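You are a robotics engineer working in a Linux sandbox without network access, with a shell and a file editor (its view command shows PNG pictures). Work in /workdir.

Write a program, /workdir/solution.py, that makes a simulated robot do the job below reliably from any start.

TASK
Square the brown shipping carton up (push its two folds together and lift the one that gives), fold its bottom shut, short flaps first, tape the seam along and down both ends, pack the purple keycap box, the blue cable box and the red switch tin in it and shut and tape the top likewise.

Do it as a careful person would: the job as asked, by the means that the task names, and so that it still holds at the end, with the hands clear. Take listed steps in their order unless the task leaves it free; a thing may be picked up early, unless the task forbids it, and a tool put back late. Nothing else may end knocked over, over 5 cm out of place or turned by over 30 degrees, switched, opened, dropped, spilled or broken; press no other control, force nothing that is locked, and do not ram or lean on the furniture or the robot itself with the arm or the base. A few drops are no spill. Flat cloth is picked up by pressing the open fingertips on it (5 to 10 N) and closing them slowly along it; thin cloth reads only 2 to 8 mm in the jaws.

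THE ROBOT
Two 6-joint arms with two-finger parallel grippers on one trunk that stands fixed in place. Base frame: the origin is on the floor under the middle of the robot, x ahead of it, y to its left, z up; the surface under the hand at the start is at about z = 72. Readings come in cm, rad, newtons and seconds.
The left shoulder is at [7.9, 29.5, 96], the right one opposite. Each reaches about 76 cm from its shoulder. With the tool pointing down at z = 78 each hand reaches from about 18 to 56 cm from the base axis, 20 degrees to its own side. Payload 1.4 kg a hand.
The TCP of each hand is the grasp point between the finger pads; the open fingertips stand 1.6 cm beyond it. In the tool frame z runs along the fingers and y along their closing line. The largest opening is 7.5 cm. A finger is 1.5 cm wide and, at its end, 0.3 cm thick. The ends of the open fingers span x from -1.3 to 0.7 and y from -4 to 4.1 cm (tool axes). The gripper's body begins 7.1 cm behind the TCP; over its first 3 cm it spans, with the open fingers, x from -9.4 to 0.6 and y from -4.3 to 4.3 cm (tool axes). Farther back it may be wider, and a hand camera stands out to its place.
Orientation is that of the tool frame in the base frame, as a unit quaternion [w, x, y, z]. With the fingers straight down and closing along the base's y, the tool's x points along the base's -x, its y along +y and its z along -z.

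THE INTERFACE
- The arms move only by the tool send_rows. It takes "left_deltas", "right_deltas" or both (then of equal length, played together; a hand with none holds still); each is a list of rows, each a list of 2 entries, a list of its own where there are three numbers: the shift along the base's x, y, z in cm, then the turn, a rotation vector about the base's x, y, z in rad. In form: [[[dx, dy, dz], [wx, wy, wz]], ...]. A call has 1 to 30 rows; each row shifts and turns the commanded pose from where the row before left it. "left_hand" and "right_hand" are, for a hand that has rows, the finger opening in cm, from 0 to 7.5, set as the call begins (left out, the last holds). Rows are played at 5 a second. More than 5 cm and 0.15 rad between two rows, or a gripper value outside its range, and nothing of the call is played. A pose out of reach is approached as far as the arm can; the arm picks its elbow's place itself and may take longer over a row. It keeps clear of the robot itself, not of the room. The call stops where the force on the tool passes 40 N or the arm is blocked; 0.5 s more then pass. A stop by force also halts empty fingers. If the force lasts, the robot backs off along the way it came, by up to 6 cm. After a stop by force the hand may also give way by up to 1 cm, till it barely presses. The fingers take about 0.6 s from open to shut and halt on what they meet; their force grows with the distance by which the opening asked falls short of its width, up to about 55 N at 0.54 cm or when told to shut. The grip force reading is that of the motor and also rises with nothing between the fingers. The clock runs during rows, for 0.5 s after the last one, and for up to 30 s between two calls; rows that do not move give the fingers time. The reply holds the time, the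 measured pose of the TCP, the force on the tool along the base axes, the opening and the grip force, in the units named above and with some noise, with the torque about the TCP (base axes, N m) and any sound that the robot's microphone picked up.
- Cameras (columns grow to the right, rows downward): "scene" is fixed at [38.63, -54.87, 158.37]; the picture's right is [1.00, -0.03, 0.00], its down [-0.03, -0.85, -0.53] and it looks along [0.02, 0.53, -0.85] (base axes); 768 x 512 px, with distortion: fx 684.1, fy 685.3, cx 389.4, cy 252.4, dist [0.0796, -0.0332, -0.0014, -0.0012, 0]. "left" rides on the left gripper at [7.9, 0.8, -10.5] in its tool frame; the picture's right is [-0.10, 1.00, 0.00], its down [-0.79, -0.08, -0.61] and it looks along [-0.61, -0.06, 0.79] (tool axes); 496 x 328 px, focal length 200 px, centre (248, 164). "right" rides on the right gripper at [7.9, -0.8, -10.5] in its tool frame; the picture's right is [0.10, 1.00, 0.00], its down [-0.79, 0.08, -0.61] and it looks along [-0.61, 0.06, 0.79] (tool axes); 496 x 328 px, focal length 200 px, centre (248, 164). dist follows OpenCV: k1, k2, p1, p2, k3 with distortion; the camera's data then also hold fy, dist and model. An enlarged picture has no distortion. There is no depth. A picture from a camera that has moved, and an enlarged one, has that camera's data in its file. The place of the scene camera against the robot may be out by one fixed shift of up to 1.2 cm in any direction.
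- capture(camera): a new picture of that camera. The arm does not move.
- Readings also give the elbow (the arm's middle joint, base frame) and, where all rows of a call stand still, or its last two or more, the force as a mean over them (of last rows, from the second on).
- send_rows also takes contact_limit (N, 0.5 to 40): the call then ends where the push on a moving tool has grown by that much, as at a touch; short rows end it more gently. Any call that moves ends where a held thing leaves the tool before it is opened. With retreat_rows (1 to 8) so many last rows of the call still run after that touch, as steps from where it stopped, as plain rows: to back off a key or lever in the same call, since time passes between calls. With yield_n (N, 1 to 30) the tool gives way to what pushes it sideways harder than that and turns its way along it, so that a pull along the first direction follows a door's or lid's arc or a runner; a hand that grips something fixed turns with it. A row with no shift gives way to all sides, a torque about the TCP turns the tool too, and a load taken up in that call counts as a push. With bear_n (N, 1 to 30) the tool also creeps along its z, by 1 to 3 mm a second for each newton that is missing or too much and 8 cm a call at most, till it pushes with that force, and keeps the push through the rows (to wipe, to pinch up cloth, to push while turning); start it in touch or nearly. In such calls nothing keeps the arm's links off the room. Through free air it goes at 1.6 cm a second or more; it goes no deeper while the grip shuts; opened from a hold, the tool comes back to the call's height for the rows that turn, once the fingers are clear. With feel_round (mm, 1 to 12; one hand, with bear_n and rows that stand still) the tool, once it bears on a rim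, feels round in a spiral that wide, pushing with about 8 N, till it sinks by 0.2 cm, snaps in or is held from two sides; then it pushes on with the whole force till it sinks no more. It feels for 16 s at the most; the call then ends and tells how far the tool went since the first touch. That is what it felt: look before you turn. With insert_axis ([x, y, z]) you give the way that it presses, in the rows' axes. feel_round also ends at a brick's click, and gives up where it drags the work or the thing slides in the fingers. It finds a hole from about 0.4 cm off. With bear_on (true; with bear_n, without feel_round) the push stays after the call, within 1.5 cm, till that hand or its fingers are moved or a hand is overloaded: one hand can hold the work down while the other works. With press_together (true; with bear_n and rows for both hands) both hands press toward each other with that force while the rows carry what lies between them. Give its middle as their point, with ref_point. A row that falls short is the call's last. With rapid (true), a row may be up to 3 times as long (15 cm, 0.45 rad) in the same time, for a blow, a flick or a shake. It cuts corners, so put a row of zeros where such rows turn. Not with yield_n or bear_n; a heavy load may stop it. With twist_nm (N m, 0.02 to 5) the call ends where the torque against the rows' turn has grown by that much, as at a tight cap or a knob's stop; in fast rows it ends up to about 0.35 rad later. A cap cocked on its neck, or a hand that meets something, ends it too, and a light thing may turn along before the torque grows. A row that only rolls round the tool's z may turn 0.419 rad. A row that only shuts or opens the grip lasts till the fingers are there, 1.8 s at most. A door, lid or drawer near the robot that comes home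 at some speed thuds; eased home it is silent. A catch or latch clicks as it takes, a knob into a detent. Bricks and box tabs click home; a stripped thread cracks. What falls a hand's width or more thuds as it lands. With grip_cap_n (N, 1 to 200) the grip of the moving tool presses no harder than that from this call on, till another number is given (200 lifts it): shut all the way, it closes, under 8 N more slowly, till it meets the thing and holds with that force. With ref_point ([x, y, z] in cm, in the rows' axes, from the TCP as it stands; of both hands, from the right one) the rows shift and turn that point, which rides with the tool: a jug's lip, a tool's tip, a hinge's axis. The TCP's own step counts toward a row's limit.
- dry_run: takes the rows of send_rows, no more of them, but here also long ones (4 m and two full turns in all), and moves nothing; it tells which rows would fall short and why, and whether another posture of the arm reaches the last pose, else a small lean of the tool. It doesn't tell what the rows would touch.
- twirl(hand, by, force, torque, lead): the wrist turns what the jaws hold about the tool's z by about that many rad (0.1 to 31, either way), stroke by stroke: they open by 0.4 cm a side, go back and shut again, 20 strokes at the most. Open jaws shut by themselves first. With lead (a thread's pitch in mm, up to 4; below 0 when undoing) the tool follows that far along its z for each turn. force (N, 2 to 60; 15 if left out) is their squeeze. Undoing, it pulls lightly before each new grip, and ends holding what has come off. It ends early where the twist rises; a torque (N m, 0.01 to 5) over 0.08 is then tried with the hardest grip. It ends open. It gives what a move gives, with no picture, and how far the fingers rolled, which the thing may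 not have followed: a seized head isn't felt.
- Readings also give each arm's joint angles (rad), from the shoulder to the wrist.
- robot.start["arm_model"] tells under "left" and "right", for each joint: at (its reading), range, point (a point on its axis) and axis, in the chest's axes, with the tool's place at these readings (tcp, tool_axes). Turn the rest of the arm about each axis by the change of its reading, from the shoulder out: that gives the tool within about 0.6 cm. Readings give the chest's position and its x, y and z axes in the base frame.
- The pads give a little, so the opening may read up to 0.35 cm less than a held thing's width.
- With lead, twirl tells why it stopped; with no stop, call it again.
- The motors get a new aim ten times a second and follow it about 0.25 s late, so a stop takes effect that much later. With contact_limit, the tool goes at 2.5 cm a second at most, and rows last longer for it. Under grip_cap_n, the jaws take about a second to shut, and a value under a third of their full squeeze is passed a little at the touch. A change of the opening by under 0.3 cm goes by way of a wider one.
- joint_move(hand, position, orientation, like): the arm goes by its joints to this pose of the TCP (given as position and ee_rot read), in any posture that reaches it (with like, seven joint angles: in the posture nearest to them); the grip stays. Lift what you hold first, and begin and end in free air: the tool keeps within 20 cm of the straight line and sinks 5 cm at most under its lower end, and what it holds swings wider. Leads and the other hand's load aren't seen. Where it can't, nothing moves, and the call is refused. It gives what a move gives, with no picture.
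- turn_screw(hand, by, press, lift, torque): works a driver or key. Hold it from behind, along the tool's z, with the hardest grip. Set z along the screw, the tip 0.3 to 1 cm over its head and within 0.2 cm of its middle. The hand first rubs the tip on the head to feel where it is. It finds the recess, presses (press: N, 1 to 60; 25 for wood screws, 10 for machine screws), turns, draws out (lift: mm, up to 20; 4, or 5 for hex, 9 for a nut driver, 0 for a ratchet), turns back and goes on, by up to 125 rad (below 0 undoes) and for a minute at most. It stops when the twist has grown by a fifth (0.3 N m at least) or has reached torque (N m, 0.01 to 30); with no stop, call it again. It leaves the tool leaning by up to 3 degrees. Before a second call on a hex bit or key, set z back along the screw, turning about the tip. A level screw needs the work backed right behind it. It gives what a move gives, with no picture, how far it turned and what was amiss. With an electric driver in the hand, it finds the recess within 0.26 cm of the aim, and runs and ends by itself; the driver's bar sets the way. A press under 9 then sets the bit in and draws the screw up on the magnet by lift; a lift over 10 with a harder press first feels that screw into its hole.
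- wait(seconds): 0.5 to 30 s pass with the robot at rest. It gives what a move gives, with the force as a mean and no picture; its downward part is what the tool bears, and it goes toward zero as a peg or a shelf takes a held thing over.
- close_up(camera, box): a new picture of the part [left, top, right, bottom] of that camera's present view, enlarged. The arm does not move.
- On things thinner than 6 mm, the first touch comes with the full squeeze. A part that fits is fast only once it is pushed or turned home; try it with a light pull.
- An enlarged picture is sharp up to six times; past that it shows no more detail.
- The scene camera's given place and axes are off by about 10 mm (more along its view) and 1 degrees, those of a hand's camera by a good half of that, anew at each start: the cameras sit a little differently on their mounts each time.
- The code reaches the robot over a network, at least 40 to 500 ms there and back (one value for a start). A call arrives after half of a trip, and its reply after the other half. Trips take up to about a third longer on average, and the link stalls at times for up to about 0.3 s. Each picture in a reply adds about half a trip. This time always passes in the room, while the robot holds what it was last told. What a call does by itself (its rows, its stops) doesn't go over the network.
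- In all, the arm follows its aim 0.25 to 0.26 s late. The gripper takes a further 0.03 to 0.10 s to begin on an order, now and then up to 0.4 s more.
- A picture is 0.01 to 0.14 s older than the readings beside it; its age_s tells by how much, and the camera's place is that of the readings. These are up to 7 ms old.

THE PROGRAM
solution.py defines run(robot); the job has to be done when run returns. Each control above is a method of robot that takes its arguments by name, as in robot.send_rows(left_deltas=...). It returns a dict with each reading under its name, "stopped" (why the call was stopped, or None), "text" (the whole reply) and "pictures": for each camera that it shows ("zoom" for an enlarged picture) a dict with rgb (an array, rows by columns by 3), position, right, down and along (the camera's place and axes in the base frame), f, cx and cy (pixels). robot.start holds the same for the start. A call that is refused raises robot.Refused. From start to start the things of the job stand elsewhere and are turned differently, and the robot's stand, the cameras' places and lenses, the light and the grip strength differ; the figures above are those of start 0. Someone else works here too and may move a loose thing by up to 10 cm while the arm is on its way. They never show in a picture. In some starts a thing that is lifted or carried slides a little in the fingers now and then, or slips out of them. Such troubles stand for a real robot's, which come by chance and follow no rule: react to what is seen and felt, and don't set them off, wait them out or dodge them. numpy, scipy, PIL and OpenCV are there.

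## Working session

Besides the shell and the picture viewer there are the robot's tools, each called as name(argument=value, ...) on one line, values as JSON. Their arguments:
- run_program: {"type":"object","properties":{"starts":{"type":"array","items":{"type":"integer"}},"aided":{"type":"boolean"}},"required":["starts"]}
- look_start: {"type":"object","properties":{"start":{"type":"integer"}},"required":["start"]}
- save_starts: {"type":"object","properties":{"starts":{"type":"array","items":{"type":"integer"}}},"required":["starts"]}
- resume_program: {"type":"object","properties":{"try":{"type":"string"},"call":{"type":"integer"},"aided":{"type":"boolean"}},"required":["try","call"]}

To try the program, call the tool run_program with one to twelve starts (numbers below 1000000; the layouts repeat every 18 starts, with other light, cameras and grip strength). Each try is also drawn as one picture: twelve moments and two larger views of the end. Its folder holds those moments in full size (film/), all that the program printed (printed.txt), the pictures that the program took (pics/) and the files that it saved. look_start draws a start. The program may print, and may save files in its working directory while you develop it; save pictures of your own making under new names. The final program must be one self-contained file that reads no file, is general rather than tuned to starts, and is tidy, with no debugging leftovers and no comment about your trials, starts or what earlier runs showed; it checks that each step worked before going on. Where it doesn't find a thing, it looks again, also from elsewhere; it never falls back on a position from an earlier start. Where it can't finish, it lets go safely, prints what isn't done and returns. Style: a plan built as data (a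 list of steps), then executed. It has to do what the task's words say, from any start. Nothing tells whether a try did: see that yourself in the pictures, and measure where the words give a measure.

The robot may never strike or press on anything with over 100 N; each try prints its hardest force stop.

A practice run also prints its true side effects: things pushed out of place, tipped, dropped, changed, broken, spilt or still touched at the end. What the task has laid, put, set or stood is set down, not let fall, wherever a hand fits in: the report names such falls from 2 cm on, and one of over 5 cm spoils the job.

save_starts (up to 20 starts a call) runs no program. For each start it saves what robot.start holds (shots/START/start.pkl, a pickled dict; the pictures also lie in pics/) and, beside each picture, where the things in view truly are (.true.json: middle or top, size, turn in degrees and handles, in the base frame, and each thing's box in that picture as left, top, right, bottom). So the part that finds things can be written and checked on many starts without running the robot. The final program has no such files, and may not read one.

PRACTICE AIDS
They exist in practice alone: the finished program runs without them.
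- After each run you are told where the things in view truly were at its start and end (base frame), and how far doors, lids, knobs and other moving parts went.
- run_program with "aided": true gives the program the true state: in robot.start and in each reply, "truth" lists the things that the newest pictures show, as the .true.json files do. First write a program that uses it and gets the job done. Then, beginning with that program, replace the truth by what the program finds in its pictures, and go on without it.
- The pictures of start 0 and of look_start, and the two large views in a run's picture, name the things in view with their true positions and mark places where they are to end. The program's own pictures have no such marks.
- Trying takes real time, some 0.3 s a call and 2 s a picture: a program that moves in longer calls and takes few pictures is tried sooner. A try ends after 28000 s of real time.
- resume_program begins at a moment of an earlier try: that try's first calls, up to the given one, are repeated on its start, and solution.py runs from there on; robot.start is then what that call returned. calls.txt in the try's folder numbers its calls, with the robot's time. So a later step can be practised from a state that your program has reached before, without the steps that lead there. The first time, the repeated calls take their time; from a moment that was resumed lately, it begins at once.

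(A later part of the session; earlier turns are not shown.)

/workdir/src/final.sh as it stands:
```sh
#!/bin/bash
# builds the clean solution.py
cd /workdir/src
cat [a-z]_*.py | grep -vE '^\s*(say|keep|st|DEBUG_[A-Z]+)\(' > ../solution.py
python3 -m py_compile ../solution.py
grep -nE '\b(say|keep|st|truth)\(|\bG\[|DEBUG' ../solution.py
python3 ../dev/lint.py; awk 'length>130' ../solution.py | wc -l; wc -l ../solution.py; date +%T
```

```bash
cd /workdir/src; ./final.sh; cat i_square.py j_flaps.py l_pack.py | grep -vE '^\s*(say|keep|st|DEBUG_[A-Z]+)\('
```

```text
unused top: ['OUTER']
attrs stored only: set()
0
2167 ../solution.py
15:53:02
    # ---- opening the carton

    def feel_board(self, fingers):
        """Lower the fingertips, whose goals fingers(height) gives, onto the board. Gives the heights that they read there."""
        body = self.body
        body.move(fingers(1.5), step=2)
        body.settle(*body.arms)
        body.move({arm: tip(p + 1.6 * R[:, 2], R, -Z * 3) for arm, (p, R, _) in fingers(0).items()}, step=.3)
        return {arm: arm.tip[2] - BOARD for arm in body.arms}

    def opening_place(self):
        """The x, y and turn at which both arms reach the flat carton well, one fold facing each."""
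        y = max(self.board[1], -17)
        return vec(42, y, 6 * ramp(y, -13, -5))

    def place_flat(self):
        end = self.opening_place()
        for _ in range(5):
            (x, y, _), turn = self.carton.centre, self.carton.turn
            if abs(x - end[0]) < 4.5 and -3 < y - end[1] < 5 and abs(turn - end[2]) < 8:
                return
            self.slide_flat(end if abs(turn) < 50 else vec(end[0], y, 35 * np.sign(turn)))
        raise Trouble('the flat carton did not go to its place')

    def slide_flat(self, end):
        """Slide the flat carton's middle to an x, y and turn, between two fingertips on its folds or its flaps' edges.

        The left fold is so low that the finger there has to stay on the board.
        """
        body, by_folds = self.body, abs(self.carton.turn) < 50
        edge = Y * 18.2 if by_folds else X * 12.7 * np.sign(self.carton.turn)

        def where():
            return np.r_[(self.carton.centre + self.carton.axes @ unit(edge) * 1.5)[:2], self.carton.turn]

        def finger(arm, place, out, up, press=0):
            way = rz(place[2]) @ unit(edge) * arm.sign
            point = vec(*place[:2], BOARD + up) + way * (norm(edge) + out)
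            reach = point - arm.base
            lean = unit(np.cross(reach, Z)) * np.clip((norm(reach[:2]) - 43) * 2, 0, 50) + np.cross(Z, way) * 5
            return tip(point, spin(lean) @ rz(place[2] / 2 if by_folds else bearing(reach)) @ DOWN, -Z * press)

        def beside(place, up):
            return {self.left: finger(self.left, place, .3, up), self.right: finger(self.right, place, 3.3, up)}

        def clamp(place, left, right):
            return {self.left: finger(self.left, place, left, floor[self.left] + (0 if by_folds else .5), 1.2 * by_folds),
                    self.right: finger(self.right, place, right, floor[self.right] + (.3 if by_folds else .5))}
        self.approach(self.see_carton, lambda: beside(where(), 7), 0)
        start = where()
        floor = self.feel_board(lambda up: beside(start, up))
        body.both([clamp(start, .3, 3.3), clamp(start, .3, -.5), clamp(start, -1.2, -1.2)], step=.6)
        body.both([clamp(place, -1.2, -1.2) for place in np.linspace(start, end, 14)], step=.8)
        body.both([clamp(end, .3, .3), clamp(end, 1, 1), {arm: finger(arm, end, 1.5, 9) for arm in body.arms}], step=1)
        self.carton = Carton(*(end + rz(end[2]) @ Y * 7.5))
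        self.see_carton()

    def square(self):
        """Push the two folds together, lift the right one, and fold the tube past square so that it stays open."""
        body, left, right = self.body, self.left, self.right

        def stop(up, push=(0, 0, 0)):
            axes = self.carton.axes
            return tip(vec(*self.carton.at(0, 11.5, 0)[:2], BOARD + up), axes @ rx(-48) @ DOWN, axes @ push)

        def pusher(out, up, force=0):
            axes = self.carton.axes
            return tip(vec(*self.carton.at(0, -26 - out, 0)[:2], BOARD + up), axes @ rx(-10) @ DOWN, axes @ Y * force)

        def strain(stages, **pace):
            """Push hard; if the robot takes that for a block, push again a little less hard."""
            for most in 32, 25, 22, 20:
                with suppress(Blocked):
                    return body.both(stages(most), **pace)
            raise Trouble('the folds did not give')

        def squeeze(force, up):
            strain(lambda most: [{left: stop(floor[left], (0, -.8 * min(force, most), -5)),
                                  right: pusher(-1.6, floor[right] + up, min(force, most))}], step=.5, hold=2)

        def lifter(angle, force):
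            spoke = vec(0, -cos(angle), sin(angle))
            fold = vec(0, -10.6, .3) + spoke * 15.4
            R = carton.axes @ ry(-min(angle, 90) / 3) @ rx(-np.clip(angle / 3.6, 10, 28)) @ DOWN
            push = carton.axes @ unit(unit(fold - (0, 11.5, 0)) * .8 + spoke * .2) * -force
            return tip(carton.at(*fold) + R[:, 2] * min(2, 1 + angle / 40) - R[:, 1] * .6 + push * .11, R, push)

        def pair(goal):
            return {left: stop(floor[left], (0, -.8 * goal[2][1], -2)), right: goal}

        def swing(*arc):
            strain(lambda most: [pair(lifter(angle, min(force, most))) for angle, force in arc], step=.6)

        def break_open():
            body.move({left: stop(floor[left], -Z * 4)})
            body.move({right: [pusher(1.5, floor[right] + .4), pusher(-1.6, floor[right] + .4, 4)]}, step=.5)
            squeeze(10, .4)
            if right.felt(right.tip)[1] < 5:
                raise Trouble('a finger slid over its fold')
            for force in 18, 24:
                squeeze(force, 1.3)
            squeeze(force + np.clip((MOST_LAG - abs(right.lag[4])) * 55, 0, 7), 1.3)
        self.see_carton()
        if abs(self.carton.corner - 90) < 20:
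            return
        flat = self.carton.corner > 173
        if flat:
            self.place_flat()
        self.approach(self.see_carton, lambda: {left: stop(7), right: pusher(1.5, 7)}, 0)
        carton = self.carton
        self.shapes = [replace(carton, corner=corner) for corner in (178, 160, 135, 110, 85)]
        floor = self.feel_board(lambda up: {left: stop(up), right: pusher(1.5, up)})
        if flat:
            break_open()
        else:
            swing((180 - carton.corner, 0))
        arc = (10, 26), (15, 22), (20, 20), (30, 17), (45, 12)
        swing(*[stage for stage in arc if stage[0] > 180 - carton.corner], (65, 7))
        if norm(left.tip - right.tip) > 34.3:
            swing((45, 7), (30, 7), (15, 7), (5, 7), (5, 0))
            raise Trouble('the folds did not give')
        swing((90, 4), (105, 3))
        body.move({left: left.by(vec(0, 12, 14))})
        body.move({right: [lifter(angle, 3) for angle in (112, 120, 127, 133)]}, step=.8)
        body.call('wait', seconds=15)
        body.move({right: [lifter(angle, 0) for angle in (125, 115, 105, 97, 90, 82)]}, step=.8)
        body.move({right: right.by(vec(0, -2.5, 4))}, step=1)
        self.carton = replace(carton, corner=92)
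        self.see_carton(corner=8)
        if abs(self.carton.corner - 90) > 20:
            raise Trouble('the carton did not open')

    def stand(self):
        """Tip the tube up by a bottom flap and stand it on its top flaps."""
        body, arm = self.body, self.right

        def fork(pivot, tilt, gap, depth=5, shift=(0, 0, 0)):
            """The upper flap's edge rests on the lower finger while the tube is tipped about its far edge."""
            axes = self.carton.axes
            R = axes @ ry(np.clip(tilt, 37, 72) - 90) @ rx(12) @ rz(90) @ DOWN
            return tip(pivot + axes @ (ry(tilt) @ (-24.8, 0, 15.5) + shift) + R @ (0, -gap / 2, depth), R)

        def lying(*way):
            return fork(self.carton.at(12.4, 15 * cos(self.carton.corner), 0), *way)
        if self.carton.stance == 'standing':
            return
        self.approach(self.see_carton, lambda: {arm: lying(0, 6.5, 5, (-5.5, 0, 6))}, 6.5)
        stood = Carton(FOLD_AT[0] - 2, min(self.carton.y, -5), self.carton.turn, 'standing', 95)
        self.shapes.append(stood)
        foot = vec(stood.x, stood.y, BOARD) - stood.axes[:, 0] * 7.8
        body.move({arm: [lying(0, 6.5, 5, (-5.5, 0, 0)), lying(0, 6.5, 5, (-.5, 0, 0))]}, step=1.2)
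        body.move({arm: [lying(tilt, 6.5) for tilt in (10, 20)]}, step=1.2)
        for tilt, gap in (28, 4), (34, 2), (38, 0):
            body.move({arm: lying(tilt, gap)}, {arm: gap}, step=.8, hold=2, grip_cap_n=200)
        self.check_grip(arm, CARD, 'bottom flap', .2)
        body.move({arm: [arm.by(Z * 2), fork(foot + Z * 2, 72, 0)]}, step=1.5)
        body.move({arm: fork(foot, 72, 0)}, step=.7)
        self.carton = stood
        body.grip(arm, 2.5)
        body.move({arm: [fork(foot, tilt, 0, 4) for tilt in (78, 84, 90)]}, step=.8)
        body.move({arm: arm.by(vec(-1, 0, 7), ry(-10))})
        self.see_carton(corner=8)

    # ---- folding the upper flaps

    def panels(self, *without):
        """The board and the carton but for some of its upper flaps."""
        boxes = [box for k, box in enumerate(self.carton.boxes()) if (k - 1) / 3 not in without]
        return stack(boxes + [(vec(60, 0, BOARD - 50), np.eye(3), (100, 200, 50))])

    def ease(self, arm, goals, boxes, gap):
        """How well an arm keeps from its joints' ends and from boxes along a way."""
        margin = min(map(arm.margin, goals))
        if margin < -.15:
            return margin * 10
        return min(margin * 10, *(self.body.room(arm, arm.joints(goal), boxes, gap) for goal in goals))

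    def on_flap(self, i, angle, reach, shift, R, press=0):
        """Fingertips on a flap at an angle (None: as it stands), so far from its hinge and shifted along that.

        R is the hand's orientation on the upright flap.
        """
        middle, axis, _ = self.carton.hinge(i)
        fold = spin(axis * (self.carton.flaps[i] if angle is None else angle))
        return tip(middle + fold @ Z * reach + shift, fold @ R, -Z * press)

    def carry_by_ends(self, place):
        """Pinch both upright short flaps, and by them bring the carton to a place and true its corners."""
        body = self.body

        def pinches(carton, up):
            goals = {}
            for arm, i in (self.left, LEFT_END), (self.right, RIGHT_END):
                middle, axis, _ = carton.hinge(i)
                goals[arm] = tip(middle + Z * (4.5 + up), frame(Z, axis * arm.sign) @ ry(-25) @ DOWN)
            return goals
        self.approach(lambda: self.see_carton(corner=4), lambda: pinches(self.carton, 6), 5)
        start, end = self.carton, replace(self.carton, x=place[0], y=place[1], turn=place[2], corner=90)
        body.move(pinches(start, 4))
        body.settle(*body.arms)
        body.move(pinches(start, 0), step=1.5)
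        body.move({}, dict.fromkeys(body.arms, 0), hold=4)
        for arm in body.arms:
            self.check_grip(arm, CARD, 'short flap', .2)
        a, b = (vec(carton.x, carton.y, carton.turn, carton.corner) for carton in (start, end))
        stages = [pinches(replace(start, x=x, y=y, turn=turn, corner=corner), .8) for x, y, turn, corner in np.linspace(a, b, 6)]
        stages.append(pinches(end, 0))
        body.both(stages, step=1, turn=3)
        body.move({}, dict.fromkeys(body.arms, 4), hold=3)
        body.move(pinches(end, 6))
        self.carton = end
        if self.see_carton(corner=4) > 3 or abs(self.carton.corner - 90) > 9:
            raise Trouble('the carton does not stand square in its place')

    def have_at(self, place):
        """See that the carton stands at a place."""
        self.see_carton(5)
        if self.carton.off(place) > 3.5:
            loose = self.carton.stance == 'standing' and self.carton.flaps[ENDS].min() < 20
            (self.carry_by_ends if loose else self.slide_carton)(place)

    def crease(self, i):
        """Pinch a short flap and bend it in, so that it stays leaning."""
        body, arm = self.body, self.right

        def way(pitch, shift, stages):
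            across = self.carton.hinge(i)[1] * (1 if i == LEFT_END else -1)
            return [self.on_flap(i, angle, reach, across * shift, frame(Z, across) @ ry(pitch) @ DOWN) for angle, reach in stages]
        above, pinch, bend = (None, 10), (None, 5), [(angle, 5) for angle in (13, 27, 40, 54)]
        back, off = [(40, 5), (27, 5)], (27, 11)
        self.have_at(FOLD_AT)
        self.go(self.left, self.left.away)
        boxes = self.panels(i)
        style = max(((pitch, shift) for pitch in (0, -10, -20, -30, -38) for shift in (-2, 0, 2)),
                    key=lambda option: self.ease(arm, way(*option, [above, pinch, *bend, off]), boxes, 3.5))
        self.approach(lambda: self.see_carton(np.eye(4)[i] * 5), lambda: {arm: way(*style, [above])[0]}, 3.5)
        body.move({arm: way(*style, [above, pinch])}, step=1.5)
        body.shut(arm)
        self.check_grip(arm, CARD, 'short flap', .2)
        body.move({arm: way(*style, bend)}, turn=4.5, hold=15)
        body.move({arm: way(*style, back)})
        body.grip(arm, 3.5)
        body.move({arm: way(*style, [off])})
        self.carton = self.carton.bent(i, 27)

    def fold_ends(self):
        """Press both short flaps down at once, well past level so that they stay nearly shut."""
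        body = self.body

        def fingers(angle, off=.7, reach=6, force=0):
            carton, goals = self.carton, {}
            for arm, i in (self.left, LEFT_END), (self.right, RIGHT_END):
                middle, axis, inward = carton.hinge(i)
                fold = spin(axis * angle)
                R = carton.axes @ ry(-5) @ rx(-arm.sign * np.interp(angle, (0, 60), (32, 42))) @ rz(-90 * arm.sign) @ DOWN
                push = fold @ inward * force * ramp(angle, 10, 40)
                goals[arm] = tip(middle + fold @ (Z * reach - inward * (off + .3)), R, push)
            return goals

        def sweep(angles, force, step):
            body.both([fingers(angle, force=force) for angle in angles], step=step, hold=2)
        self.approach(lambda: self.see_carton((5, 0, 5, 0)), lambda: fingers(0, 3, 11), 7.5)
        body.move(fingers(0, 1.5))
        body.settle(*body.arms)
        for angles in (10, 20, 30, 40), (50, 60), (75, 90), (105, 118):
            sweep(angles, 5.5, .8)
        body.call('wait', seconds=10)
        sweep((100, 80, 60), 0, 1.2)
        body.move({arm: arm.by(self.carton.axes @ (0, 8 * arm.sign, 7)) for arm in body.arms})
        self.carton = self.carton.bent(ENDS, 72)
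        self.see_carton((10, 0, 10, 0))
        if self.carton.flaps[ENDS].min() < 50:
            raise Trouble('a short flap did not fold')

    def side_pinch(self, i, angle, depth=3.2, press=0):
        """The left hand on the left end of a long flap."""
        along = self.carton.axes[:, 1]
        return self.on_flap(i, angle, 5, along * (10.2 - depth), frame(-Z * cos(79) - along * sin(79), -Z), press)

    def fold_side(self, i):
        """Pinch a long flap and fold it over the short ones, which the other hand holds down if need be."""
        body, left, right = self.body, self.left, self.right

        def presser(up, force=0):
            return tip(self.carton.at(-.5, 0, up), self.carton.axes @ ry(-30) @ DOWN, -Z * force)
        self.approach(lambda: self.see_carton(np.eye(4)[i] * 5), lambda: {left: self.side_pinch(i, None, -4)}, 3.5)
        body.move({left: self.side_pinch(i, None, -2)})
        body.settle(left)
        body.move({left: self.side_pinch(i, None)}, step=1.5)
        body.shut(left)
        self.check_grip(left, CARD, 'long flap', .2)
        first = self.carton.flaps[SIDES].max() < 20
        if first:
            self.go(right, presser(12), 7.5)
            body.move({right: presser(4)})
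            body.settle(right)
            body.move({right: presser(-.8, 2)}, step=1)
        body.move({left: [self.side_pinch(i, angle, press=2.5) for angle in (15, 30, 45)]}, turn=4.5)
        if first:
            body.move({right: [right.by(self.carton.axes @ shift) for shift in ((-2, 0, 12), (0, -18, 12))]})
        body.move({left: [self.side_pinch(i, angle, press=2.5) for angle in (60, 80)]}, turn=4.5)
        self.carton = self.carton.bent(ENDS, 86).bent(i, 43)
        self.go(right, right.away)
        body.call('wait', seconds=20)
        body.move({left: [self.side_pinch(i, angle, press=2) for angle in (65, 50)]})
        body.grip(left, 3)
        body.move({left: [self.side_pinch(i, 46, depth) for depth in (3, -4)]})
        self.see_carton(np.eye(4)[i] * 6)
        if self.carton.flaps[i] < 30:
            raise Trouble('a long flap did not fold')

    # ---- moving the carton between both hands

    def clamp(self, place, height, force, out=0, roll=0):
        """Goals with the open left fingers and the shut right ones on the end walls of a carton at a place."""
        axes, lean = rz(place[2]), np.interp(roll, (0, 60, 90, 120, 180), (35, 0, 0, -30, -38))
        holds = {self.left: axes @ ry(roll) @ rx(lean) @ frame(-Y, -Z), self.right: rz(-15) @ rx(-35) @ frame(Y, Z) @ rz(-135)}
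        middle, along = vec(*place[:2], BOARD + height), axes[:, 1]
        return {arm: tip(middle + along * arm.sign * (10.9 + out), R, -along * arm.sign * force) for arm, R in holds.items()}

    def close_in(self, height):
        """Bring both hands lightly against the end walls."""
        body = self.body
        self.approach(self.see_carton, lambda: self.clamp(self.carton.place, height, 0, 3.5), {self.left: 7.5, self.right: 0})
        body.move(self.clamp(self.carton.place, height, 0, 1))
        body.settle(*body.arms)
        body.move(self.clamp(self.carton.place, height, 8), step=.5)

    def slide_carton(self, place):
        """Slide the carton to a place once its short flaps keep it square."""
        height = 11 if self.carton.stance == 'standing' else 5.5
        self.close_in(height)
        self.body.both([self.clamp(at, height, 8) for at in np.linspace(self.carton.place, place, 8)]
                       + [self.clamp(place, height, 0), self.clamp(place, height, 0, 3.5)], step=1.2, turn=4)
        self.carton = replace(self.carton, x=place[0], y=place[1], turn=place[2])
        if self.see_carton() > 3:
            raise Trouble('the carton did not slide to its place')

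    def turn_over(self):
        """Clamp the carton between its end walls, lift it, roll it over with the left hand and set it on its bottom."""
        def through(*stages):
            self.body.both([self.clamp(*stage) for stage in stages], step=1.2, turn=5)
        if self.carton.stance == 'upright':
            return
        turned = Carton(*PACK_AT, 'upright', 90)
        self.slide_carton((43, -8, 0))
        self.close_in(10.8)
        place = self.carton.place
        through((place, 10.8, 14))
        through((place, 15.5, 14))
        through(*[(place, 15.5, 14, 0, roll) for roll in range(15, 181, 15)])
        self.shapes.append(turned)
        through((PACK_AT, 9, 14, 0, 180), (PACK_AT, 6.3, 14, 0, 180))
        through((PACK_AT, 6.3, 0, 0, 180), (PACK_AT, 7, 0, 4, 180))
        self.carton = turned
        self.see_carton(3)

    # ---- packing

    def way_in(self, item, depth):
        """The left hand's poses from above the flaps down to an item's place, each as clear of the card as can be."""
        arm, carton, boxes = self.left, self.carton, stack(self.carton.boxes()[0::3] + self.carton.boxes()[1::3])
        lowest = max(BOARD + 3.5, BOARD + 1.6 + item.size[2] - depth) - carton.at(0, 0, 0)[2]

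        def pose(up, across, pitch):
            low = ramp(up, lowest + 10, lowest + 3)
            return tip(carton.at(across, item.slot * (.5 + low / 2), up),
                       carton.axes @ rx(12 * np.sign(item.slot) * low) @ ry(pitch) @ DOWN)
        way, last = [], vec(-3.5, 4)
        for up in np.linspace(lowest, 12.5, 10):
            last = max(last + np.mgrid[-1:1.1:1 / 3, -9:4:3].reshape(2, -1).T,
                       key=lambda new: min(self.ease(arm, [pose(up, *new)], boxes, 6), 1.6) - norm((new - last) / (30, 150)))
            way.append(pose(up, *last))
        return way[::-1]

    def packed(self, item):
        """Whether the left hand, from above, sees an item's colour through the carton's mouth."""
        picture = self.peer(self.left, self.carton.centre)
        points = np.array([self.carton.at(across, along, item.size[2] - 9.1)
                           for across in np.arange(-7, 7.1, .5) for along in np.arange(-10, 10.1, .5)])
        area = picture.sample(picture.tones[item.tone] * picture.free, picture.project(points)).sum() / 4
        return area > 5

    def free(self, item):
        """See that an item can be taken for packing; where it lies too near the carton, slide that away first."""
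        carton = self.carton

        def helps(place):
            way = [replace(carton, x=x, y=y, turn=turn) for x, y, turn in np.linspace(carton.place, place, 6)]
            gaps = [box_gap(np.array([[*item.centre, 0]]), stack(there.boxes())) for there in way]
            self.carton = way[-1]
            within_reach = any(self.usable(item, self.any_grasps(item), .5))
            self.carton = carton
            return within_reach and min(gaps[1:]) > min(gaps[0], 7)
        if self.on_its_way is item:
            self.find(item)
        if not self.ready(item):
            if not any(self.usable(item, self.any_grasps(item))):
                for place in islice(filter(helps, OUT_OF_THE_WAY), 1):
                    self.slide_carton(place)
                    self.go(self.right, self.right.away)
            self.set_aside(item)

    def pack(self, name):
        """See that an item gets into the carton; one that was lost on the way may be there already."""
        item = self.items[name]
        self.see_carton(5)
        self.go(self.right, self.right.away)
        if not (self.on_its_way is item and self.packed(item)):
            self.free(item)
            self.have_at(PACK_AT)
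            self.go(self.right, self.right.away)
            self.put_in(item)
            if not self.packed(item):
                raise Trouble(f'the {name} is not in the carton')
        del self.items[name]

    def put_in(self, item):
        """Take an item and set it down in its place in the carton."""
        arm, body = self.left, self.body
        depth = self.pick(item, self.packing_grasps(item))[4]
        self.on_its_way = item
        self.approach(self.see_carton, lambda: {arm: self.way_in(item, depth)[0]}, None)
        way = self.way_in(item, depth)
        self.check_grip(arm, item.size[1], item.name)
        body.move({arm: way[0]})
        body.settle(arm)
        body.move({arm: way[:-1]}, step=1.2)
        body.move({arm: way[-1]}, step=.4)
        arm.load = None
        body.grip(arm, item.size[1] + .9)
        body.move({arm: way[::-1]}, step=2)
```

```bash
cd /workdir; grep -nE "#|\"\"\"" solution.py | grep -iE "start|trial|run |earlier|test|debug|tried|seen in|todo|was " ; grep -nE "open\(|print\(|imwrite|save|import " solution.py
```

```text
534:    """A thing to pack: its name, colour and size, where it goes along the carton, and where it was last seen."""
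884:    """The likeliest pose of the gun round a point, in any stance, and its likeness: many are tried and the best refined."""
1166:        """Locate an item or the gun: where it was last seen, else all over the board. Gives how far it had moved."""
1298:        """Take an item with the left hand and lift it a little. Gives the grasp that was used."""
1820:        """Where the carton's seam can be run along with the gun while the other hand holds it."""
1864:        """Run one strip up the right end, along the seam and down the left end, and pull it off the roll."""
2042:        """See that an item gets into the carton; one that was lost on the way may be there already."""
6:import re
7:from contextlib import suppress
8:from dataclasses import dataclass, field, replace
9:from itertools import dropwhile, islice
11:import cv2
12:import numpy as np
13:from scipy.ndimage import maximum_filter1d
14:from scipy.optimize import lsq_linear
15:from scipy.spatial.transform import Rotation
1599:        def break_open():
1619:            break_open()
2152:            print(f'Could not {name}: {trouble}')
2159:                print(f'Could not get clear: {trouble}')
2167:    print('Not done: ' + '; '.join(name for name, *_ in undone) if undone else 'The carton is packed and taped.')
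```

```bash
cd /workdir; cp solution.py tmp/solution_090.py; md5sum solution.py
```

```text
20580bc610cbcf3337c0f7e10d8658b5  solution.py
```

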